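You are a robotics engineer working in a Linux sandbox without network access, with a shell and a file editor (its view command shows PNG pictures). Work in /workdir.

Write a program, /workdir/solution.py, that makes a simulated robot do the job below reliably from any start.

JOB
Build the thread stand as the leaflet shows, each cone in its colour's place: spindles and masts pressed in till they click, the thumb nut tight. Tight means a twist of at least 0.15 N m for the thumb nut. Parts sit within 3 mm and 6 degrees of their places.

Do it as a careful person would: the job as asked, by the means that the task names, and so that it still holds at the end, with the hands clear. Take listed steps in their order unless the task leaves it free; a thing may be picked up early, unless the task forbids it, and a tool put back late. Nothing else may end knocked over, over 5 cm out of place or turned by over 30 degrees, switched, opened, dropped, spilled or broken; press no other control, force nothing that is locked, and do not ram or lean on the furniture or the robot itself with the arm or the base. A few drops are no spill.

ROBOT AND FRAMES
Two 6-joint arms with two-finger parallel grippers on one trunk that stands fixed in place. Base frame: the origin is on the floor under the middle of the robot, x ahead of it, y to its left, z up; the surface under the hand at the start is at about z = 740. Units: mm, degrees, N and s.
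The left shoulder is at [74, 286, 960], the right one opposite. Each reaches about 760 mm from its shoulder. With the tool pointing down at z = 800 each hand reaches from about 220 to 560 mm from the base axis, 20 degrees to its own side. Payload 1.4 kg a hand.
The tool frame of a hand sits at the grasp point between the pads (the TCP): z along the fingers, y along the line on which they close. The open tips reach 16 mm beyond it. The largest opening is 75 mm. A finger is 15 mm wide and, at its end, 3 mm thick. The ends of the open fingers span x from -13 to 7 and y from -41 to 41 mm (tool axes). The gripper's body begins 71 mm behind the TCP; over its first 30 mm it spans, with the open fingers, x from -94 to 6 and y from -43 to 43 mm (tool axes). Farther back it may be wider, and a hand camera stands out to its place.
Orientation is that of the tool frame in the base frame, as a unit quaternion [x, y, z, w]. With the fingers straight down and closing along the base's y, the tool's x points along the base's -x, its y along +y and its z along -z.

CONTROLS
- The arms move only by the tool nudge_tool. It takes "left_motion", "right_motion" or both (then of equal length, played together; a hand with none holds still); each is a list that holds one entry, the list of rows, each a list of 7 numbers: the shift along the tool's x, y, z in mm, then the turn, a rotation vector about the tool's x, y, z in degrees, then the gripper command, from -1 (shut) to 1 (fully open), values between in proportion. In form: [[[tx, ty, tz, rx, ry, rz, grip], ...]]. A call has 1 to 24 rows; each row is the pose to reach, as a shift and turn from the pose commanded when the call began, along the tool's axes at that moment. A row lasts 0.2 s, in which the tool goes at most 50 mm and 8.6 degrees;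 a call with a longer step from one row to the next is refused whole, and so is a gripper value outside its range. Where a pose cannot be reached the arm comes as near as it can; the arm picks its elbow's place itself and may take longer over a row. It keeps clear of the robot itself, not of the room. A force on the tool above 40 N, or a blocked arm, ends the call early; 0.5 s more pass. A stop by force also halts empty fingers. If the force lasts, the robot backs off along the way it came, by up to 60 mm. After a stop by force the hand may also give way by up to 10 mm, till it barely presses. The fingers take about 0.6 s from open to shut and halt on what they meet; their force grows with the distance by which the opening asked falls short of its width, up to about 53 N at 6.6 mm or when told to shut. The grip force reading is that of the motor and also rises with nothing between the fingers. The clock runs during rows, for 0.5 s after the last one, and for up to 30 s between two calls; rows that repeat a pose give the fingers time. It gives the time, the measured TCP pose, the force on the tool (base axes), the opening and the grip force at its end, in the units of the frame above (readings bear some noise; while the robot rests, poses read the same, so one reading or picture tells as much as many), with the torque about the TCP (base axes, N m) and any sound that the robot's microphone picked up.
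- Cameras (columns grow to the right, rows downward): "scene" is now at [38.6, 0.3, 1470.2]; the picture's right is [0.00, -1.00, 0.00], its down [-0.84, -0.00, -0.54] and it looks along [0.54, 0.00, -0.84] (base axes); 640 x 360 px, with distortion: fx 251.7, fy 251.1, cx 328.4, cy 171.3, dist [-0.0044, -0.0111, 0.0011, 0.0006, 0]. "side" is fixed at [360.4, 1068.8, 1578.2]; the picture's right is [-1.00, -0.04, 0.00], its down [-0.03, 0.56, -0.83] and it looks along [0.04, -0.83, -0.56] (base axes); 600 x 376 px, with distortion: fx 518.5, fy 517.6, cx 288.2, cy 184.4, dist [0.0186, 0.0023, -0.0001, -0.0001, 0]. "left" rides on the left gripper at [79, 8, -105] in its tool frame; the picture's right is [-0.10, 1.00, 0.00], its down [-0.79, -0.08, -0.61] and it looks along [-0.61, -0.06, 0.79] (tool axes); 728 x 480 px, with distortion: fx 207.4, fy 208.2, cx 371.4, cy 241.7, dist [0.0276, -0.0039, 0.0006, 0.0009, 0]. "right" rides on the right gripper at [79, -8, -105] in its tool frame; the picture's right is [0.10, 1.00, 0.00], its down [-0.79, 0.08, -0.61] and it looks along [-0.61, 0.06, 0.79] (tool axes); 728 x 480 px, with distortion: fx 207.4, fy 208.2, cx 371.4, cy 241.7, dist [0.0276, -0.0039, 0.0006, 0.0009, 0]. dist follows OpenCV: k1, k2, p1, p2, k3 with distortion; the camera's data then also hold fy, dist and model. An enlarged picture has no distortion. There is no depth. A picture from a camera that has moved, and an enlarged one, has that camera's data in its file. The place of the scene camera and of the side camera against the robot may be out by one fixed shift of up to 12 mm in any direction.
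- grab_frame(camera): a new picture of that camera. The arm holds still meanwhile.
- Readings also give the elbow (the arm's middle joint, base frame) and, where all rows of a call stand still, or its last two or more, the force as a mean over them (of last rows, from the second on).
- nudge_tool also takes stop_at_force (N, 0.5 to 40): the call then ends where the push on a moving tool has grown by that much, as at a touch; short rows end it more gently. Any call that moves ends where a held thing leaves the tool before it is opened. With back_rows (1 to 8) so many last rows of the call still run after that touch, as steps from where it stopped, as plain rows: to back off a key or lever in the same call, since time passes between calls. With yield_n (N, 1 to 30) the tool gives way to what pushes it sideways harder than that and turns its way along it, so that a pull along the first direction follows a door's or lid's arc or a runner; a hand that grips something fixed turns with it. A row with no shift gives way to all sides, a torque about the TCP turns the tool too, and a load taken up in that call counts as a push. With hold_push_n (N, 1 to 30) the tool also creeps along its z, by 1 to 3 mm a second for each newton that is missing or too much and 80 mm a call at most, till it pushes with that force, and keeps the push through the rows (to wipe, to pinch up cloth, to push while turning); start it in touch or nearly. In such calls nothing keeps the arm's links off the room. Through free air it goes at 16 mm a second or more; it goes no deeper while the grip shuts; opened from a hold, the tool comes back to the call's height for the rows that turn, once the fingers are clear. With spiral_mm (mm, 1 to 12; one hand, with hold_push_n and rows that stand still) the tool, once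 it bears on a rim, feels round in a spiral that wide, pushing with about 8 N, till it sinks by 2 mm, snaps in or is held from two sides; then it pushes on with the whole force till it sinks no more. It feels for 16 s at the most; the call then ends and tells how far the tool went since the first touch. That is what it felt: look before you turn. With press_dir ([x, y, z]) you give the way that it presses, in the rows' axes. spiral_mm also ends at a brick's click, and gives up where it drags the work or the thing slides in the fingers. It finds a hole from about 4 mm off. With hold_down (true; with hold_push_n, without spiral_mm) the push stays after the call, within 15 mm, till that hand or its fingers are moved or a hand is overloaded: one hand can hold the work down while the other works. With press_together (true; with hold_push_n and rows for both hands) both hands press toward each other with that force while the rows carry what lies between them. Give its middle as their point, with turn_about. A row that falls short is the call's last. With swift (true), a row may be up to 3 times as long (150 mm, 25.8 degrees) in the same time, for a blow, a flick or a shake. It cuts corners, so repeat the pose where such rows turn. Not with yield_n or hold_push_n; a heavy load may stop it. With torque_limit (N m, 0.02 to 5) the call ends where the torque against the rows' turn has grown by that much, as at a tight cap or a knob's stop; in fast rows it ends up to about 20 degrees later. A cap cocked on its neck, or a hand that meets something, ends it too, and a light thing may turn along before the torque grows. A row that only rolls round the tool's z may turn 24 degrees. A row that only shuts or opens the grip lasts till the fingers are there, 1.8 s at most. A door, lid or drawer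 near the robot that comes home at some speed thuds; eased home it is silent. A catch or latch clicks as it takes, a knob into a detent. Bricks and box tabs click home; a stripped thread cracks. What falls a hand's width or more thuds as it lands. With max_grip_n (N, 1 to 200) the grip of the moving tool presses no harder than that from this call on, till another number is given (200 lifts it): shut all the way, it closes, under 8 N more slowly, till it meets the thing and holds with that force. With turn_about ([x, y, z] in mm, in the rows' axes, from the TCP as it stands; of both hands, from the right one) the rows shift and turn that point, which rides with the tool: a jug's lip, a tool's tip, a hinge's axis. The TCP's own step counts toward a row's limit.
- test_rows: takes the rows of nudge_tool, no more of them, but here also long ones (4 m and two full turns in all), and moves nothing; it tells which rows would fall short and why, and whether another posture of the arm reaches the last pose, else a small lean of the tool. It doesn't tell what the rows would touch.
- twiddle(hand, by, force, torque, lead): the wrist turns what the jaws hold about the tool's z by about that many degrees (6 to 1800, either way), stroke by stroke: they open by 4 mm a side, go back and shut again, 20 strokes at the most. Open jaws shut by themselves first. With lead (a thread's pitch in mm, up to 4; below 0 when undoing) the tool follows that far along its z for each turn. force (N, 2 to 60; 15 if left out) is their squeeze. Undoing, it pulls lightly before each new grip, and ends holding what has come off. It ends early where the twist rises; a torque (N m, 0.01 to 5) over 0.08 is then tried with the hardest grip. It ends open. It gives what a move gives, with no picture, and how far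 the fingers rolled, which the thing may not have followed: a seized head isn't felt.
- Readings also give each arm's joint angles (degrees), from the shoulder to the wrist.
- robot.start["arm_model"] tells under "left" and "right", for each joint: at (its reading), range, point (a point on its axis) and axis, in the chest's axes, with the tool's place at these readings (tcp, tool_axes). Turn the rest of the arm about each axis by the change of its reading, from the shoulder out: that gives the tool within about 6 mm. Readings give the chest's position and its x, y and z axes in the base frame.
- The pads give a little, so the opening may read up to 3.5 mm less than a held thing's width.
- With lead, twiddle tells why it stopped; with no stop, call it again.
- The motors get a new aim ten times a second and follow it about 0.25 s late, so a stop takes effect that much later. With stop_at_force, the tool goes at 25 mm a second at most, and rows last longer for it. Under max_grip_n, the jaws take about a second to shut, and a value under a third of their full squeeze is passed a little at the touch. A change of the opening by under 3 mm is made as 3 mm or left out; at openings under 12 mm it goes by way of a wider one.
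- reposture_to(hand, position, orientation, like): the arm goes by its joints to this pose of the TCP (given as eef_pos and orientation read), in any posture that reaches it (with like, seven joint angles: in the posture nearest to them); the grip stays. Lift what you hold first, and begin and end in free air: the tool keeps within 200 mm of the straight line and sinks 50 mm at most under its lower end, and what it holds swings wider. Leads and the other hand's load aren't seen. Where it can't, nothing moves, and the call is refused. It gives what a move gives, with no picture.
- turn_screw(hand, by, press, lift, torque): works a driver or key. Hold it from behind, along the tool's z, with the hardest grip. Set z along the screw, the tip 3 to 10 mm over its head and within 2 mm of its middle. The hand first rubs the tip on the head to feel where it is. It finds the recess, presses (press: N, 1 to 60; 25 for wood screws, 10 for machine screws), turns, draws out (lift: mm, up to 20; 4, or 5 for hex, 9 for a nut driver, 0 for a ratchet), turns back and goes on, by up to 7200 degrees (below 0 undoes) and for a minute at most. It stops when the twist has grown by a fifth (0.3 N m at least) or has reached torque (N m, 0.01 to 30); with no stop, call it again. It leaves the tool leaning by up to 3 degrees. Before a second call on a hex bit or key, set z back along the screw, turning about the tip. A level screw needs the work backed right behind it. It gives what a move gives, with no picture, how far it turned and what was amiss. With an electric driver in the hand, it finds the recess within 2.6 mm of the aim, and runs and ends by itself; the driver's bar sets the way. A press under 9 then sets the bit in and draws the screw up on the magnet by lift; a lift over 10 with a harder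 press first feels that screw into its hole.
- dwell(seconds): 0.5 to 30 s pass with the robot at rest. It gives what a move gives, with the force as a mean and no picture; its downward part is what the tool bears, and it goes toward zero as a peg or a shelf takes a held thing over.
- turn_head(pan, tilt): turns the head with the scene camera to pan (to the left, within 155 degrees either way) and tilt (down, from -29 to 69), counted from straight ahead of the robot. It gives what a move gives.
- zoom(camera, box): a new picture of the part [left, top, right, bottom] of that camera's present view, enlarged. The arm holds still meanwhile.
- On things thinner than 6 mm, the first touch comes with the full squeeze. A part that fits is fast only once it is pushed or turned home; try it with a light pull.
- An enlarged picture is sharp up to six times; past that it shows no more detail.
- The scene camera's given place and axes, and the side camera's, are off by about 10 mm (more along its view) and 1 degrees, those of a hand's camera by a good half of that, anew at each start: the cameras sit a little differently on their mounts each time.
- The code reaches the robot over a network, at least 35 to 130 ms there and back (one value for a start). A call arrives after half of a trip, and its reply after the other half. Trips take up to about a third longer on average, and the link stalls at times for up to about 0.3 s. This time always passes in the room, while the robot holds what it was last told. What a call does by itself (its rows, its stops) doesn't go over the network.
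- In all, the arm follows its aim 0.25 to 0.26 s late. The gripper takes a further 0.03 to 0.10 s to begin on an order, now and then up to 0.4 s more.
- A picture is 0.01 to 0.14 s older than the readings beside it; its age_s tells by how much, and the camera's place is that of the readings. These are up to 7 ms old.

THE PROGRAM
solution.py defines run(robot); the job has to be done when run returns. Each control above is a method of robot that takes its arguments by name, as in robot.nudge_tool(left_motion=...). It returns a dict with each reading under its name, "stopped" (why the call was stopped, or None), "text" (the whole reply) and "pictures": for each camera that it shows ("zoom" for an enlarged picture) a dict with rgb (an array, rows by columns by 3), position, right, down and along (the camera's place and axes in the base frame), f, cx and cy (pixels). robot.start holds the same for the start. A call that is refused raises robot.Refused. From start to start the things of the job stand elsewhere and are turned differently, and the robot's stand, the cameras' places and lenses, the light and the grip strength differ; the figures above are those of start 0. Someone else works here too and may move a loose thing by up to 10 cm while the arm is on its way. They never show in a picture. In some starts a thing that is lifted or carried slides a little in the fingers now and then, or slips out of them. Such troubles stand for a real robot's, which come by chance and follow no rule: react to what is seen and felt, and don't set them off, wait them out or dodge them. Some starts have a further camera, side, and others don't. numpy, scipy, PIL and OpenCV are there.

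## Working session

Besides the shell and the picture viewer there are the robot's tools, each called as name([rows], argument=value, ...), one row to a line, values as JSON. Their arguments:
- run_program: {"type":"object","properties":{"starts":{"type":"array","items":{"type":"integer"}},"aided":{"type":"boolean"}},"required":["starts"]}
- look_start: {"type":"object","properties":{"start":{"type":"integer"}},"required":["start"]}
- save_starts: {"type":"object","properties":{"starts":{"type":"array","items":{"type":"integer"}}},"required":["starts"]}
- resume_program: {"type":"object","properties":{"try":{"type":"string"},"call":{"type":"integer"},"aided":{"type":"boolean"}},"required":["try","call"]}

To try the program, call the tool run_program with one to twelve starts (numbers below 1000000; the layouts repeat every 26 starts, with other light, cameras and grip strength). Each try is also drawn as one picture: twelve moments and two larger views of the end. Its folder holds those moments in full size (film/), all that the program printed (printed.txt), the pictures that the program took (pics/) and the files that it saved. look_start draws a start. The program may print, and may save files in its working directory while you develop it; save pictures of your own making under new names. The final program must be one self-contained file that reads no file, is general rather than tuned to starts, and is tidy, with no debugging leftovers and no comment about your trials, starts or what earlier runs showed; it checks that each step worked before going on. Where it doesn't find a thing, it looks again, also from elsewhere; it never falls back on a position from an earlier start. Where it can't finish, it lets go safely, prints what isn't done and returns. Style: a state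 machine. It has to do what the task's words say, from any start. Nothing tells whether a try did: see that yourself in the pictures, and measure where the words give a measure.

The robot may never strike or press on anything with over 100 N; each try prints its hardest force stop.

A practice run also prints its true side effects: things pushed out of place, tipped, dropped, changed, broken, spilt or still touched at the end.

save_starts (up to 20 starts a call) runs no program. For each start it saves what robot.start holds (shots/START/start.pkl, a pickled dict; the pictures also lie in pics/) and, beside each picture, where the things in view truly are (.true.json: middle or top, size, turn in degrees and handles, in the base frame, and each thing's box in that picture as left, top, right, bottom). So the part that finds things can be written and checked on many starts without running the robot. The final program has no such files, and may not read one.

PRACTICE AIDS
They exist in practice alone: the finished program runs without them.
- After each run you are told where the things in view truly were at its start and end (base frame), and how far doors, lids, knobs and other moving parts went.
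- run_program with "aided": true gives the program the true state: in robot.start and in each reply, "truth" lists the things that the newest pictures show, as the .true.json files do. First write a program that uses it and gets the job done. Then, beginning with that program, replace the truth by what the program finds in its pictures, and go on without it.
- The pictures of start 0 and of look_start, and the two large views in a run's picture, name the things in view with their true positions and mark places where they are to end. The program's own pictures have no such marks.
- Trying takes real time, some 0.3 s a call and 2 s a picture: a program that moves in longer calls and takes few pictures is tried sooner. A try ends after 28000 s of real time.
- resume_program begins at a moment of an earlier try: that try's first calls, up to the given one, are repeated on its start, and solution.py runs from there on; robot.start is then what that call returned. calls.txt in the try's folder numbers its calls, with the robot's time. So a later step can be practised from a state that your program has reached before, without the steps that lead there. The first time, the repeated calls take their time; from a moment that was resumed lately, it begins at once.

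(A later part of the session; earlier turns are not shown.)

View /workdir/tmp/m.png

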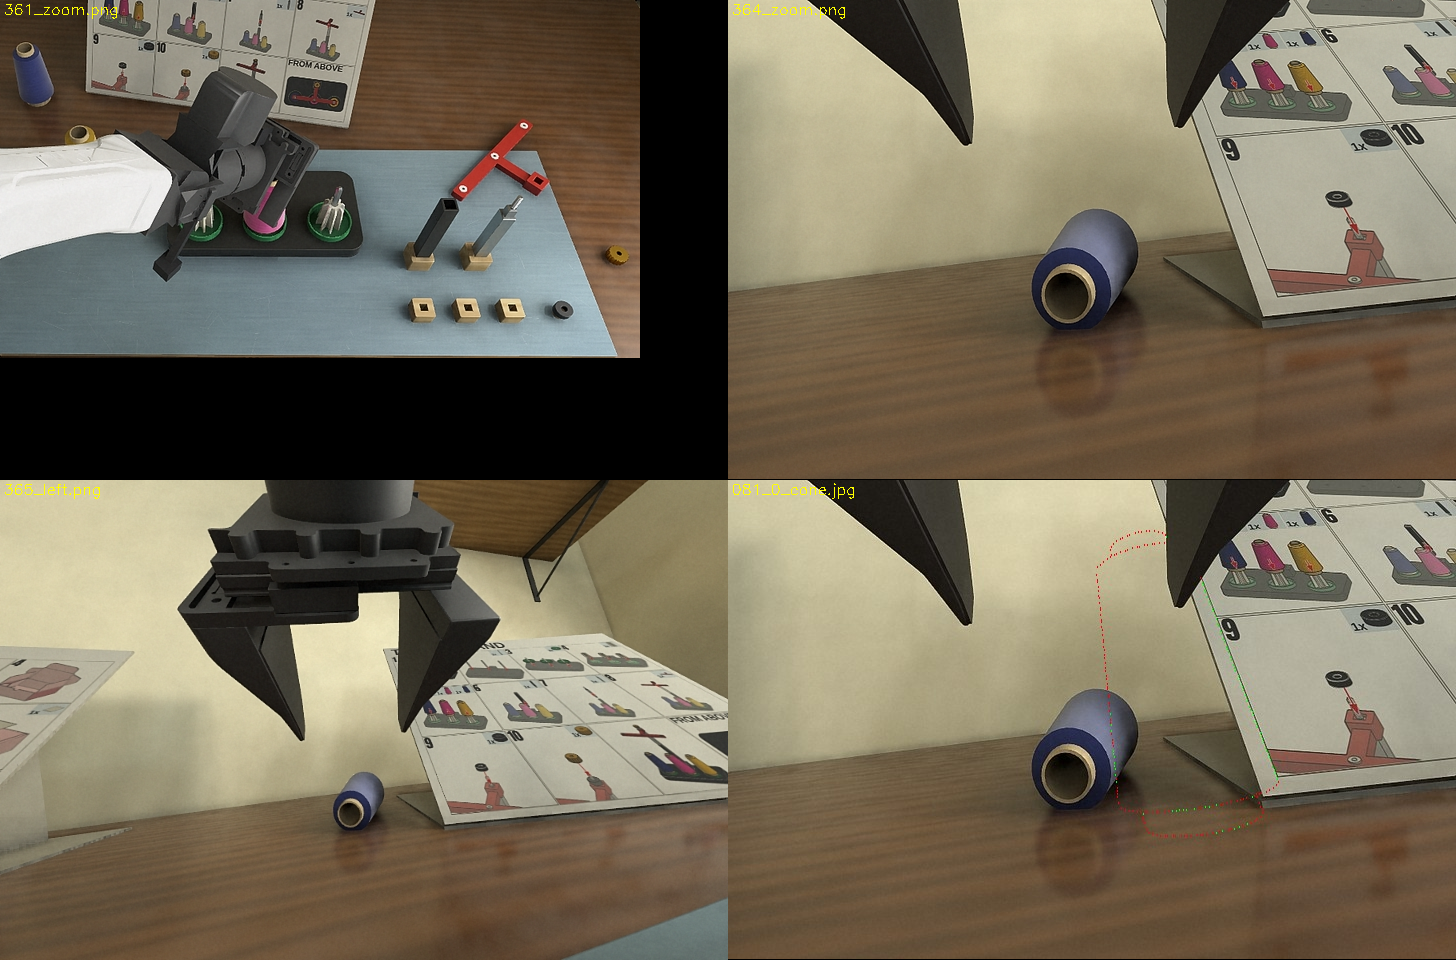

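```bash
cd /workdir && ls && wc -l src/*.py && cat build.py && cat ed.py
```

```text
__pycache__
build.py
bundle.py
data.py
dg.sh
dims.py
ed.py
exp.py
geo.py
kin0.py
lib.py
mont.py
off.py
ov.py
pics
plot.py
refit.py
replay.py
runs
say.txt
seg.sh
shots
solution.py
src
start0
survey0021.jpg
t1.py
t10.py
t11.py
t12.py
t13.py
t14.py
t15.py
t16.py
t17.py
t2.py
t3.py
t4.py
t5.py
t6.py
t7.py
t8.py
t9.py
tmp
tplan.py
truth.py
tsurvey.py
    18 src/00_head.py
   115 src/10_math.py
   191 src/20_shape.py
   156 src/25_parts.py
   247 src/30_vision.py
   138 src/40_kinematics.py
   295 src/45_robot.py
   225 src/50_world.py
   262 src/55_plan.py
   297 src/57_survey.py
    81 src/58_search.py
   348 src/60_steps.py
   131 src/65_nut.py
   223 src/70_machine.py
   128 src/95_dev.py
  2855 total
import glob,sys,re
def build(dev):
    out=[]
    for f in sorted(glob.glob('/workdir/src/*.py')):
        if f.endswith('_dev.py') and not dev: continue
        L=open(f).read().rstrip('\n').split('\n')
        if not dev: L=[l for l in L if not l.rstrip().endswith('#DEV')]
        out.append('\n'.join(L))
    return '\n\n\n'.join(out)+'\n'
open('/workdir/lib.py','w').write(build(True))
if len(sys.argv)>1: open('/workdir/solution.py','w').write(build(sys.argv[1]=='dev').replace('RESUME = None','RESUME = '+repr(glob.glob('/workdir/runs/'+sys.argv[2]+'*')[0] if len(sys.argv)>2 else None)))
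def sub(f,a,b,n=1):
    import glob
    f=glob.glob(f'/workdir/src/{f}*.py')[0] if len(f)==2 else f
    s=open(f).read();assert s.count(a)>=1,(f,a);open(f,'w').write(s.replace(a,b) if n==0 else s.replace(a,b,n))
def cut(f,a,b,new=''):
    import glob
    f=glob.glob(f'/workdir/src/{f}*.py')[0]
    s=open(f).read();i=s.index(a);j=s.index(b,i) if b else len(s);open(f,'w').write(s[:i]+new+s[j:])
```

```bash
cd /workdir && cat src/55_plan.py
```

```text
# ---------------------------------------------------------------- choosing grips

def lying(foot_radius, top_radius, length):
    """The pose of a tapered part on its side."""
    slope = np.degrees(np.arctan2(foot_radius - top_radius, length))
    return frame(about(1, 90 + slope), (0, 0, foot_radius * np.cos(np.radians(slope))))


def capsized(height):
    return frame(about(1, 180), (0, 0, height))


class Kind:
    """How parts of one kind are held, how they may rest, and how they go into their places.

    A hold is a point on the part, the bearing from which the fingers come, the part's width there,
    the point between the fingers that meets it, and a price.
    """

    def __init__(self, name, turn, holds, pitch, force, rests, lead, within,
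                 free=99.0, level=0.0, near=3.5, drop=0.0, proud=0.0, snaps=False):
        self.name = name
        self.spins = spin(np.arange(0, 360, turn))
        self.round = turn < 90
        self.holds, self.pitch, self.force, self.rests = holds, pitch, force, rests
        self.lead, self.within, self.free, self.level, self.near = lead, within, free, level, near
        self.drop, self.proud, self.snaps = drop, proud, snaps

    def grips(self):
        """Tool poses in the part's axes, their widths and their prices."""
        part, found = [Body(self.name, np.eye(4))], []
        for point, azimuth, width, pad, price in self.holds:
            pitch = self.pitch + np.arange(-180, 180, 7.5)
            R = aimed(azimuth, pitch)
            tools = frame(R, np.subtract(point, R @ np.array(pad, float)))
            finger = FINGER_BALLS + (0, width / 2 + 7, 0, 0)
            balls = np.vstack([finger, finger * (1, -1, 1, 1), PALM_BALLS, (84, 0, -111, 28)])
            free = clearance(apply(tools, balls[:, :3]), balls[:, 3], part) > 1
            prices = price + np.minimum(((pitch - self.pitch) / 22) ** 2, 5)
            found += [(t, width, p) for t, p in zip(tools[free], prices[free])]
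        return tuple(np.array(x) for x in zip(*found))


FLAT = np.eye(4)
DEEP, MIDWAY, TIP = (-2, 0, 2), (0, 0, 7), (2, 0, 11)
GUIDE_HOLDS = [(point, azimuth + way, width, pad, price) for way in (0, 180) for point, azimuth, width, pad, price in (
    ((0, 0, 11), 0, 23.5, MIDWAY, 0), ((-30, 0, 8), 0, 15.2, TIP, 1.5),
    ((-SOCKET_X, -30, 8), 90, 18, TIP, 2.5), ((-SOCKET_X, 30, 8), 90, 18, TIP, 2.5))]
KINDS = {kind.name: kind for kind in (
    Kind('base', 360, [((SOCKET_X, 0, 36), 0, 31, MIDWAY, 0)], pitch=50, force=200, rests=[FLAT], lead=0, within=2.0),
    Kind('spindle', 10, [((0, 0, 52), 0, 8, DEEP, 0), ((0, 0, 52), 0, 8, (3, 0, 13), 3)],
         pitch=50, force=200, rests=[frame(about(1, 92), (0, 0, 7.3))], lead=14, within=1.1, level=2, snaps=True),
    Kind('dish', 10, [((0, 0, 8.5), 0, 58, TIP, 0), ((-7, 0, 8.5), 0, 57, TIP, 4)],
         pitch=45, force=20, rests=[FLAT, capsized(11), lying(29, 29, 11)], lead=86, within=2.0, free=2.5, near=1.0),
    Kind('holder', 11.25, [((0, 0, 32), 0, 29, DEEP, 0), ((0, 0, 30), 0, 28, MIDWAY, 1.5)],
         pitch=45, force=40, rests=[FLAT, lying(15.9, 12.6, 40), capsized(45)], lead=82, within=1.5, drop=24),
    Kind('cone', 10, [((0, 0, 72), 0, 44, DEEP, 0), ((0, 0, 55), 0, 47, DEEP, 1), ((0, 0, 86), 0, 42, MIDWAY, 2),
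                      ((0, 0, 60), 0, 46, TIP, 4), ((0, 0, 20), 0, 53, (1, 0, 9), 6)],
         pitch=40, force=25, rests=[FLAT, lying(27.9, 19.6, 96)], lead=82, within=2.5, free=0, drop=6),
    Kind('black mast', 90, [((0, 0, 118), 0, 18, DEEP, 0), ((0, 0, 122), 0, 18, MIDWAY, 1), ((0, 0, 80), 0, 18, TIP, 3)],
         pitch=42, force=200, rests=[frame(about(1, 90), (0, 0, 9))], lead=22.5, within=1.0, level=2, snaps=True),
    Kind('silver mast', 90, [((0, 0, 55), 0, 16, DEEP, 0), ((0, 0, 80), 0, 16, DEEP, 1), ((0, 0, 65), 0, 16, TIP, 3)],
         pitch=42, force=200, rests=[frame(about(1, 90), (0, 0, 8))], lead=22.5, within=1.0, level=2, snaps=True),
    Kind('guide', 360, GUIDE_HOLDS,
         pitch=45, force=40, rests=[FLAT, frame(about(1, 184), (0, 0, 15.8))], lead=37, within=1.0, near=2, proud=1),
    Kind('collar', 10, [((0, 0, 5.5), 0, 22, TIP, 0), ((0, 0, 6), 0, 22, (3, 0, 13), 2)],
         pitch=45, force=25, rests=[FLAT, lying(11, 11, 8)], lead=20.5, within=0.7, near=4, drop=6, proud=2),
    Kind('nut', 10, [((0, 0, 10.5), 0, 25, (1, 0, 9), 0)],
         pitch=45, force=25, rests=[FLAT, lying(12.3, 12.3, 14), capsized(14)], lead=12.5, within=0.7,
         level=7.5, near=2.5, proud=8),
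)}


def opening(width, play=22):
    return min(OPEN, width + play)


class Reach:
    """One checked way to hold a part at a site: by which arm and grip, how wide open, and from where the hand comes."""

    def __init__(self, arm, grip, width, gap, tool, standoff, drop=0.0, price=0.0):
        self.arm, self.grip, self.width, self.gap, self.tool = arm, grip, width, gap, tool
        self.standoff, self.drop, self.price = standoff, drop, price


class Site:
    """A pose of a part, and the price of each way (arm and grip) to hold it there.

    The part leaves or enters the site straight from above. A part in a hand keeps its present grip.
    """

    def __init__(self, world, part, pose, lift=0.0, drop=0.0):
        self.world, self.part, self.pose, self.drop = world, part, pose, drop
        self.rise = EZ * (max(lift, 10) + 10)
        kind = KINDS[part.kind]
        self.grips, self.widths, prices = kind.grips
        holder = next((arm for arm in world.arms if arm.load is part), None)
        if holder:
            self.grips, self.widths, prices = (inv(part.pose) @ holder.tool.pose)[None], [holder.gap + 1], np.zeros(1)
        self.tools = pose @ kind.spins @ self.grips[:, None]
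        self.prices = np.concatenate([self.estimate(arm) + (prices[:, None] / 2 if holder in (None, arm) else np.inf)
                                      for arm in world.arms])
        self.price = self.prices.min(1)
        self.reaches = {}

    def estimate(self, arm):
        tools = self.tools
        outward = unit((self.pose[:3, 3] - arm.root) * (1, 1, 0))
        likely = ((tools[..., 2, 2] < 0.05) & (np.abs(tools[..., 2, 1]) < 0.62) & (tools[..., :3, 2] @ outward > -0.6)
                  & (apply(tools, arm.model.mount()[:3, 3])[..., 2] > TABLE_TOP + 12))
        prices = np.full(tools.shape[:2], np.inf)
        if likely.any():
            q = arm.model.solve(np.stack([tools[likely], moved(tools[likely], self.rise)]))
            room = slack(q).min(0)
            price = (8 / (np.maximum(room, 0) + 2) + ((q[0, :, 4] - 90) / 60) ** 2 + (q[0, :, 5] / 130) ** 2
                     + (tools[likely][:, 2, 1] / 0.4) ** 2 + (np.maximum(36 - q[1, :, 2], 0) / 8) ** 2)
            prices[likely] = np.where(room > 0, price, np.inf)
        return prices

    def check(self, way):
        """Looks for a free approach for this way of holding, and settles its price."""
        arm, grip = self.world.arms[way // len(self.grips)], way % len(self.grips)
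        spins = [k for k in np.argsort(self.prices[way]) if np.isfinite(self.prices[way, k])][:14]
        best = None
        for k in spins:
            if best and self.prices[way, k] >= best.price:
                break
            reach = self.approach(arm, grip, self.tools[grip, k], self.prices[way, k])
            if reach and (not best or reach.price < best.price):
                best = reach
        self.reaches[way] = best
        self.price[way] = best.price if best else np.inf

    def best(self):
        """The cheapest way that has a free approach, or None."""
        while np.isfinite(self.price.min()) and self.price.argmin() not in self.reaches:
            self.check(self.price.argmin())
        return self.reaches.get(self.price.argmin())

    def approach(self, arm, grip, tool, price):
        width = self.widths[grip]
        rest = self.world.obstacles(arm, [self.part])
        floors = [b for b in rest if b.kind in ('table', 'mat', 'base')]
        rest = [b for b in rest if b not in floors and b.kind != 'clutter']

        def room(tools, gap, extra=()):
            q = arm.model.solve(np.array(tools))
            if slack(q).min() < 0:
                return -1.0
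            balls = arm.balls(q, gap)
            if clearance(*balls, floors).min() < 0.4:
                return -1.0
            return clearance(*balls, [*rest, *extra]).min()

        way_up = room([moved(tool, self.rise * t) for t in (0.5, 1)], width)
        for play, drop in itertools.product((22, 12), np.arange(0, self.drop + 1, 3)) if way_up > 1.5 else ():
            low, gap = moved(tool, unit(self.rise) * drop), opening(width, play)
            around = room([low], gap)
            if around > 1.5:
                break
        else:
            return None
        itself = [Body(self.part.kind, self.pose)]
        for standoff in (-45 * tool[:3, 2], 40 * unit(EZ - tool[:3, 2]), 40 * EZ, -45 * unit(tool[:3, 2] * (1, 1, 0))):
            way_in = room([moved(low, standoff * t) for t in (0.25, 0.5, 0.75, 1)], gap, itself)
            if way_in > 1.5:
                hand = arm.balls(arm.model.solve(np.array([low, moved(low, standoff / 2)])), gap)
                brush = np.clip(4 - clearance(*hand, self.world.clutter).min(), 0, 12)
                price += 6 / min(way_up, around, way_in) + drop / 8 + brush + (22 - play) / 4
                return Reach(arm, self.grips[grip], width, gap, tool, standoff, drop, price)
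        return None


def cheapest_chain(sites):
    """The ways and sites that take a part from the first site to the second; None if there are none."""
    count = len(sites)
    for _ in range(900):
        prices = np.array([site.price for site in sites]) + 4
        graph = np.full((count + prices.shape[1],) * 2, np.inf)
        graph[:count, count:], graph[count:, :count] = prices, prices.T
        length, after = dijkstra(graph, indices=1, return_predecessors=True)
        if not np.isfinite(length[0]):
            return None
        chain = [0]
        while chain[-1] != 1:
            chain.append(after[chain[-1]])
        links = [(sites[min(pair)], max(pair) - count) for pair in zip(chain, chain[1:])]
        unchecked = [(site, way) for site, way in links if way not in site.reaches]
        if not unchecked:
            return [(site, site.reaches[way]) for site, way in links]
        for site, way in unchecked:
            site.check(way)
    return None


def spare_sites(world, part, count=90):
    """Free places within easy reach where the part could be put down for a new grip."""
    kind, draw = KINDS[part.kind], world.dice.uniform
    others = [b for b in world.things() if b not in (part, world.mat)]
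    front = world.mat.at[0] - MAT_HALF[0]
    poses = [pose for pose in part.onward if clearance(apply(pose, part.shape.beads)[None], 0.0, others)[0] > 8]
    may_lie = part.axis[2] < 0.9 or kind.snaps
    for rest in [rest for rest in kind.rests if rest is FLAT or (may_lie and abs(rest[2, 2]) < 0.5)]:
        spots = np.c_[draw(front + 25, 620, 700), draw(-560, 560, 700), np.full(700, MAT_TOP)]
        tried = frame(about(2, draw(0, 360, 700)), spots) @ frame(p=-apply(rest, part.shape.ball[0]) * (1, 1, 0)) @ rest
        beads = apply(tried, part.shape.beads)
        beyond = world.off_mat(beads)[0]
        tried[beyond.min(1) > 0, 2, 3] -= MAT_TOP - TABLE_TOP
        beside = (beyond.min(1) > 12) & (beyond.max(1) < 130) & (beads[..., 0].min(1) > front + 5)
        flat = (beyond.max(1) < -5) | beside
        room = clearance(beads, 0.0, others, 60.0)
        distance = norm(np.abs(spots[:, :2]) - ROOT[:2], axis=1)
        order = np.argsort(np.abs(distance - 380) / 4 - room + draw(0, 25, 700))
        share = 14 if kind.round and rest is FLAT else count
        poses += [tried[k] for k in order if flat[k] and room[k] > 14][:share]
    return [Site(world, part, pose, drop=6 if part.parent else 0) for pose in poses]


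def seat_site(world, part, seat):
    kind = KINDS[part.kind]
    return Site(world, part, seat.pose, kind.lead, kind.drop)


class Move:
    """A part's next move: how it is taken, and where and how it is put. Without a seat it is only put down."""

    def __init__(self, part, chain, seat):
        self.part = part
        (self.source, self.taking), (self.target, self.putting) = chain[:2]
        self.seat = seat if len(chain) == 2 else None
        self.price = sum(reach.price + 4 for _, reach in chain)
        self.onward = [site.pose for site, _ in chain[3:-1:2]]
        self.attempts = 0


def plan(world, parts, seat):
    """The cheapest move that brings one of the parts to the seat, or nearer to it; None if there is none."""
    ends = [[Site(world, part, part.pose, part.sunk), seat_site(world, part, seat)] for part in parts if part.name == seat.name]
    moves = []
    for spare in (False, True):
        for source, target in ends:
            if source.best() and not any(spare and move.price < 21 for move in moves):
                chain = cheapest_chain([source, target] + (spare_sites(world, source.part) if spare else []))
                moves += [Move(source.part, chain, seat)] if chain else []
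    return min(moves, key=lambda move: move.price, default=None)


def plan_clearing(world, parts):
    """A move that takes away a loose neighbour which keeps the hands from one of these parts, or None."""
    for part in parts:
        for neighbour in sorted(world.loose(), key=lambda p: norm(p.middle - part.middle))[1:4]:
            without = copy.copy(world)
            without.parts = [p for p in world.parts if p is not neighbour]
            if not Site(without, part, part.pose, part.sunk).best():
                continue
            source = Site(world, neighbour, neighbour.pose, neighbour.sunk)
            for site in spare_sites(world, neighbour):
                chain = norm(site.pose[:3, 3] - part.middle) > 150 and cheapest_chain([source, site])
                if chain:
                    return Move(neighbour, chain, None)
    return None
```

```bash
cd /workdir && cat src/60_steps.py
```

```text
# ---------------------------------------------------------------- handling

class Lost(Setback):
    """A part is not where it was thought to be."""

    def __init__(self, part, why='is not where it was last seen'):
        super().__init__(f'the {part.name} {why}')
        self.part = part


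EASY_REACH = 597.0
FLEX, RAKE_HEIGHT = 0.4, 4.5
RESTING = (spread((4, 4, 2.5), (3, 3, 4)), spread((9, 9, 4), (7, 7, 10)))
SEATED = (spread((1.2, 1.2, 3), (2, 2, 1.5)), spread((2, 2, 12), (4, 4, 5)))


def nearest_tool(part, pose, grip, like):
    """The tool's pose with this grip on the part at this pose, spun as its symmetry allows to be most like another."""
    kind = KINDS[part.kind]
    tools = pose @ (spin(np.arange(360.0)) if kind.round else kind.spins) @ grip
    return tools[np.argmax((tools[:, :3, :3] * like[:3, :3]).sum((1, 2)))]


def clasp(arm):
    """Sets the load squarely between the fingers; returns the doubts that remain, as it may slide and pivot there."""
    part, tool = arm.load, arm.tool.pose
    ideal = nearest_tool(part, part.pose, arm.hold, tool)
    slid = inv(tool) @ ideal
    kept = frame(about(1, rotvec(slid[:3, :3])[1]), slid[:3, 3] * (1, 0, 1))
    part.pose = tool @ kept @ inv(ideal) @ part.pose
    R, rock = tool[:3, :3], 2.0 if KINDS[part.kind].round else 0.4
    G = np.block([[R, np.cross(R.T, part.at - tool[:3, 3]).T * np.pi / 180], [0 * R, R]])
    spun = np.r_[0, 0, 0, part.axis] * 4 * (part.kind == 'holder')
    return [G @ spread((slide, 0.7, slide), (rock, pivot, rock)) @ G.T + np.outer(spun, spun)
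            for slide, pivot in ((2, 3), (6, 10))]


def measure(world, views, part, doubts):
    """Corrects a part's pose by the views and tells whether they show it.

    It is sought close to where it is expected, then more widely, and a held part also lower down, where it may have slid.
    """
    close, wide = doubts
    slides = (10, 20) if any(arm.load is part for arm in world.arms) else ()
    before, found = part.local, []
    for slide, stages in [(0, [close]), (0, [wide, close])] + [(slide, [close]) for slide in slides]:
        part.local = before
        part.pose = moved(part.pose, -EZ * slide)
        for doubt in stages:
            world.gauge(views, part, doubt, 0.0)
        support, count = world.fit(views, [part], {part: close}).support()
        found.append((count * (support - (0.41 if found else 0.35)), support * (count >= 12), part.local))
    _, support, pose = max(found, key=by_score)
    say('measured', part.kind, [round(f[1], 2) for f in found], int(np.argmax([f[0] for f in found])))  #DEV
    part.local = pose  #DEV
    dev_fit(part.kind, world.fit(views, [part], {part: close}))  #DEV
    part.local = pose if support >= 0.5 else before
    return support >= 0.5


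def sight(world, part, arms, points, doubts):
    """Pictures of the points by these arms correct the cameras' poses and the part's."""
    views = [arm.camera.closeup(points, 25) for arm in arms]
    dev_sight(world, part, arms, doubts)  #DEV
    if not world.locate(views):
        world.locate([arm.camera.whole() for arm in arms] + views, tries=4)
    return measure(world, views, part, doubts)


def come_near(world, reach):
    """Takes the open hand to where its approach begins."""
    reach.arm.set_gap(reach.gap)
    world.approach(reach.arm, moved(reach.tool, reach.standoff))


def close_on(body, reach):
    """Brings the open hand round a body that has just been sighted, and grips it."""
    arm = reach.arm
    tool = nearest_tool(body, body.pose, reach.grip, reach.tool)
    off = change(reach.tool, tool)
    say('grip', body.kind, desc(reach), 'shift', off)  #DEV
    if norm(off[:3]) > 10 or norm(off[3:]) > 10:
        raise Setback(f'the {body.kind} lies otherwise than planned for')
    arm.way_out = moved(tool, reach.standoff)
    near = moved(tool, reach.standoff * 0.6)
    arm.follow(np.vstack([arm.line(near), arm.line(tool, near)]), 14.0)
    arm.settle(tool, within=1.3, tries=3)
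    arm.shut(KINDS[body.kind].force)
    say('gap', arm.gap, 'miss', change(tool, arm.tool.pose))  #DEV
    if not -5 < arm.gap - reach.width < 4.5:
        arm.open(reach.gap)
        raise Setback(f'the grip on the {body.kind} missed')


def take(world, move):
    """Looks at the part from close by, grips it and lifts it."""
    part, arm = move.part, move.taking.arm
    come_near(world, move.taking)
    if not sight(world, part, [arm], part.corners, RESTING):
        raise Lost(part)
    close_on(part, move.taking)
    part.attach(arm.eye)
    part.sunk, arm.load, arm.hold = 0.0, part, move.taking.grip
    arm.way_out = moved(arm.tool.pose, move.source.rise)
    arm.withdraw()


class Descent:
    """The way of a held part straight down to its place (a Body)."""

    def __init__(self, world, place, reach):
        self.world, self.place, self.reach = world, place, reach
        self.arm, self.part = reach.arm, reach.arm.load
        self.kind = KINDS[self.part.kind]

    @property
    def height(self):
        return self.part.at[2] - self.place.at[2]

    def tool_at(self, height):
        grip = inv(self.part.pose) @ self.arm.tool.pose
        return nearest_tool(self.part, moved(self.place.pose, EZ * height), grip, self.reach.tool)

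    def hover(self, height):
        """Carries the part to this height over its place; where there is room, it comes from above."""
        world, arm = self.world, self.arm
        above = self.tool_at(height + 15)
        q = arm.model.solve(above)
        if norm(change(arm.tool.pose, above)[:2]) > 10 and slack(q) > 3 and world.room_at(arm, q)[0] > 5:
            world.approach(arm, above)
        world.approach(arm, self.tool_at(height))

    def line_up(self):
        """Lines the part up by sight, just over the hole or the pin that it goes on."""
        world, arm, kind, part = self.world, self.arm, self.kind, self.part
        self.hover(kind.lead + 10)
        entry = apply(self.place.pose, [(0, 0, kind.lead + z) for z in (1, 3, 5)])
        eyes, ahead = [arm], unit((entry[0] - arm.eye.at) * (1, 1, 0))
        flanks = part.at - 2 * EZ + np.outer((-11, 11), ahead)
        if kind.within < 1.8 and world.watch(world.other(arm), np.vstack([entry, flanks]), across=ahead):
            eyes.append(world.other(arm))
        for _ in range(3):
            if not sight(world, part, eyes, np.vstack([entry, part.corners]), clasp(arm)):
                raise Setback(f'the {part.name} cannot be made out in the hand')
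            off = change(arm.tool.pose, self.tool_at(kind.lead + 2.5))
            arm.way_out = self.tool_at(kind.lead + 10)
            arm.settle(self.tool_at(kind.lead + 2.5), part.at, kind.within * 0.7, 5)
            say('aligned', len(eyes), off, change(self.place.pose, part.pose))  #DEV
            if norm(off[:2]) < 6 and norm(off[3:]) < 4:
                break
        world.park(world.other(arm))

    def push(self, heights, force, offsets=None, twists=None):
        """A row for each height, with a straight downward force and, if given, sideways offsets and twists."""
        arm, count = self.arm, len(heights)
        offsets = np.zeros((count, 3)) if offsets is None else offsets
        twists = np.zeros(count) if twists is None else twists
        tool, pivot = self.tool_at(0), self.place.at
        poses = [moved(turned(tool, EZ * t, pivot), EZ * h + d) for h, d, t in zip(heights, offsets, twists)]
        arm.drive(arm.model.solve(np.array(poses)), arm.strain(arm.q, offsets * 0.08 - EZ * force, self.part.at))
        say('push', force, round(heights[-1], 1), norm(offsets, axis=1).max().round(1), change(self.place.pose, self.part.pose), arm.read('ft_force'))  #DEV

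    def circle(self, inner, outer):
        t = np.linspace(0, 1, 23)
        radius = inner + (outer - inner) * t
        twists = 0 * t if self.kind.round else radius * np.sin(t * 2 * np.pi)
        self.push(np.full(len(t), self.height), 1.5, heading(t * 1080) * radius[:, None], twists)

    def feel(self, level, near):
        """Works the part down to this height with a light push, circling ever wider where it sticks too high."""
        radii, start = [0, 2, 3.5, 5], self.height
        stuck = 0
        while self.height > level + 0.4 and stuck < len(radii):
            before = self.height
            if stuck:
                self.circle(*radii[stuck - 1:stuck + 1])
            else:
                step = min(np.clip(start - before, 3, 22), max(before - level - 3, 0.5))
                self.push(np.linspace(before, before - step, int(step / 5) + 3), 0.9)
            stuck = 0 if before - self.height > 2 else stuck + 1
            if stuck and self.height < level + near:
                break
        return self.height < level + near

    def press(self, snapped):
        """Pushes harder and harder till the part snaps in."""
        arm, posture, point = self.arm, self.arm.q, self.part.at
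        self.world.base_play = BASE_PUSHED
        with contextlib.suppress(Setback):
            for force in (8, 13, 18, 23, 28, 33):
                if not snapped():
                    arm.lean(posture, -EZ * force, point)
                    say('press', force, arm.read('ft_force'), change(self.place.pose, self.part.pose))  #DEV
        arm.lean(posture, -EZ * 0.5, point)
        return snapped()

    def insert(self):
        """Lines the part up and lowers it home; the hand still holds it afterwards."""
        arm, kind, heard = self.arm, self.kind, len(self.arm.link.heard)

        def snapped():
            return any('snap' in sound or 'click' in sound for sound in arm.link.heard[heard:])

        self.line_up()
        arm.glide(self.tool_at(kind.lead - 2.5), 3.0, free=False)
        if kind.free < kind.lead - 5:
            arm.glide(self.tool_at(max(kind.free, self.reach.drop)), 10.0, free=False)
        say('glided', change(self.place.pose, self.part.pose))  #DEV
        home = self.feel(max(self.reach.drop, kind.level), kind.near) and (not kind.snaps or self.press(snapped))
        arm.relax()
        if not home:
            self.world.base_play = BASE_PUSHED
            raise Setback(f'the {self.part.name} does not go into its place')

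    def put_down(self):
        """Sets the part down gently."""
        self.hover(20)
        seen = sight(self.world, self.part, [self.arm], self.part.corners, clasp(self.arm))
        self.arm.way_out = self.tool_at(20)
        self.arm.settle(self.tool_at(4 + self.reach.drop if seen else 10), self.part.at, 2.0, 2)
        self.push(np.linspace(self.height, (self.reach.drop or -1.5) if seen else 6, 5), 0.8)
        self.arm.relax()

    def release(self, height=0.0):
        """Lets the part go; it is taken to rest this high over its place, spun as it was held."""
        arm, part = self.arm, self.part
        spun = bearing((inv(self.place.pose) @ part.pose)[:3, 0])
        spun -= 0 if self.kind.round else wrap(spun, 360 / len(self.kind.spins))
        part.attach(None)
        part.pose = moved(self.place.pose @ spin(spun), EZ * height)
        arm.load, arm.way_out = None, moved(arm.tool.pose, self.reach.standoff)
        arm.open(self.reach.gap)
        arm.withdraw()


def new_target(world, move, start_afresh):
    """Finds a way to put down the held part as it now sits in the fingers: in its seat, or in a spare place."""
    seated = move.seat and seat_site(world, move.part, move.seat).best()
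    if start_afresh or not seated:
        for site in sorted(spare_sites(world, move.part), key=lambda site: site.price.min()):
            if site.best():
                move.target, move.putting, move.seat = site, site.best(), None
                return
    move.putting = seated or move.putting


def rakes(world, arm, dish):
    """Free ways on which the arm can draw the dish nearer, the best first, each with the tool's first pose and its stroke."""
    outward, distance = bearing(dish.at - arm.root), norm((dish.at - arm.root)[:2])
    others = [b for b in world.things() if b is not dish and (b is not world.mat or dish.at[2] < MAT_TOP - 4)]
    ways = heading(outward + 180 + np.arange(-60, 61, 15))[:, None] * np.arange(4, 52, 2)[:, None]
    free = np.cumprod([clearance(dish.at + level(circle(29), 5) + line[:, None], 0.0, others) > 1 for line in ways], axis=1)
    gain = free * (distance - norm((dish.at + ways - arm.root)[..., :2], axis=2) - 0.3 * norm(ways, axis=2))
    azimuth, pitch, roll, inset = grid(outward + np.array([-8, 0, 8]), range(25, 46, 5), range(-90, 91, 15), range(0, 17, 4))
    R, balls = aimed(azimuth, pitch, roll), arm.hand_balls(0)[:2 * len(FINGER_BALLS)]
    undersides = balls[:, :3] @ R.transpose(0, 2, 1) - np.outer(balls[:, 3], EZ)
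    lowest = undersides[np.arange(len(R)), undersides[..., 2].argmin(1)]
    for line in [k for k in np.argsort(-gain.max(1)) if gain[k].max() > 2]:
        way = ways[line, gain[line].argmax()]
        offsets = np.outer(inset, unit(way)) + EZ * RAKE_HEIGHT - lowest
        placed = undersides + offsets[:, None]
        play = 27 - ((norm(placed[..., :2], axis=2) + balls[:, 3]) * (placed[..., 2] < 12)).max(1)
        strokes = way + np.outer(np.clip(play, 0, 10), unit(way))
        tools = np.stack([frame(R, dish.at + offsets + d) for d in (0, EZ * 30, strokes / 2, strokes)])
        q = arm.model.solve(tools)
        room = slack(q).min(0)
        price = 20 / (np.maximum(room, 0) + 3) + (roll / 90) ** 2 + 12 / np.maximum(play, 1) + (45 - pitch) / 15
        for k in np.argsort(price):
            if room[k] > 0 and play[k] > 2.5 and world.room_at(arm, q[:, k], 0, but=[dish]).min() > 2:
                say('rakes', azimuth[k] - outward, pitch[k], roll[k], inset[k], play[k], room[k])  #DEV
                yield way, tools[0, k], strokes[k]


def rake(world, dish):
    """Draws a dish nearer that lies too far off for a grip, with the shut fingers in it."""
    arm = min(world.arms, key=lambda arm: norm(arm.root - dish.at))
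    world.park(world.other(arm))
    way, tool, stroke = next(rakes(world, arm, dish), [None] * 3)
    if way is None:
        raise Lost(dish, 'is out of reach')
    arm.set_gap(40)
    world.approach(arm, moved(tool, EZ * 30))
    planned = dish.at
    if not sight(world, dish, [arm], dish.corners, RESTING):
        raise Lost(dish)
    tool = moved(tool, dish.at - planned)
    say('rake', way, tool[:3, :3].ravel(), dish.at - planned)  #DEV
    arm.open(0.0)
    arm.way_out = moved(tool, EZ * 30)
    if not arm.settle(moved(tool, EZ * 9), within=2.0, tries=4):
        raise Setback('the fingers do not get over the dish')
    for goal in (tool, moved(tool, stroke)):
        path = arm.paced(np.vstack([arm.q, arm.line(goal)]), 3.0)
        arm.way_out = moved(goal, EZ * 30)
        arm.drive(path, arm.strain(path[-1], -EZ * 0.7, dish.at))
        say('raked', change(goal, arm.tool.pose), arm.read('ft_force'))  #DEV
    dish.pose = moved(dish.pose, way)
    arm.glide(moved(arm.tool.pose, EZ * 2 - unit(way) * 7), 4.0, free=False)
    arm.way_out = moved(arm.tool.pose, EZ * 35)
    arm.withdraw()


def base_shift(world):
    """The shift that brings the top of the mast within easy reach of an arm; None if it is so already."""
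    base = world.base
    ways = np.transpose(grid(range(0, -41, -5), range(-30, 31, 10), 0))
    ways = ways[norm(ways, axis=1) <= 41]
    masts = apply(base.pose, (SOCKET_X, 0, 0)) + np.vstack([np.zeros(3), ways])
    distances = np.array([norm((masts - arm.root)[:, :2], axis=1) for arm in world.arms])
    say('mast distance', distances[:, 0])  #DEV
    if distances[:, 0].min() < EASY_REACH + 16:
        return None
    stock = np.mean([body.at for body in world.fixtures] or [base.at], axis=0)
    distance = distances[np.argmin(distances[:, 0] + [norm(arm.root - stock) / 10 for arm in world.arms])]
    rim = apply(base.pose, base.shape.edges[::8, :3] * (1, 1, 0) + (0, 0, 5))
    others = [b for b in world.things() if b not in (base, world.mat)]
    room = np.min([clearance(rim + ways[:, None] * share, 0.0, others) for share in (0.5, 1)], axis=0)
    price = np.maximum(distance[1:] - EASY_REACH, 0) + np.maximum(22 - room, 0) * 0.6 + np.abs(ways) @ (0.05, 0.15, 0)
    way = ways[np.argmin(np.where(room > 4, price, np.inf))]
    return way if way.any() else None


def draw_base(world, way):
    """Slides the empty base along the mat by its socket."""
    base = world.base
    reach = Site(world, base, base.pose).best()
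    if not reach:
        raise Setback('the base cannot be gripped')
    arm, corners = reach.arm, apply(base.pose, base.shape.tips)
    come_near(world, reach)
    world.locate([arm.camera.closeup(corners, 20)])
    close_on(base, reach)
    start, pose, force, gone = arm.tool.pose, base.pose, 5.0, 0.0
    world.base_play = spread((6, 6, 0.01), (0.01, 0.01, 4))
    while gone < norm(way) - 3 and force < 25:
        goal = arm.model.solve(moved(start, unit(way) * min(gone + 5, norm(way))))
        arm.lean(goal, unit(way) * force, arm.tool.at)
        before, gone = gone, (arm.tool.at - start[:3, 3]) @ unit(way) - FLEX * force
        force += 2.0 * (gone - before < 3)
        say('draw', force, gone, change(start, arm.tool.pose), arm.read('ft_force'))  #DEV
    arm.relax()
    arm.relax()
    base.pose = moved(pose, (arm.tool.at - start[:3, 3]) * (1, 1, 0))
    arm.way_out = moved(arm.tool.pose, reach.standoff)
    arm.open(reach.gap)
    arm.withdraw()
    if not world.locate([arm.camera.whole()]):
        raise Setback('the base is not where it was drawn to')
```

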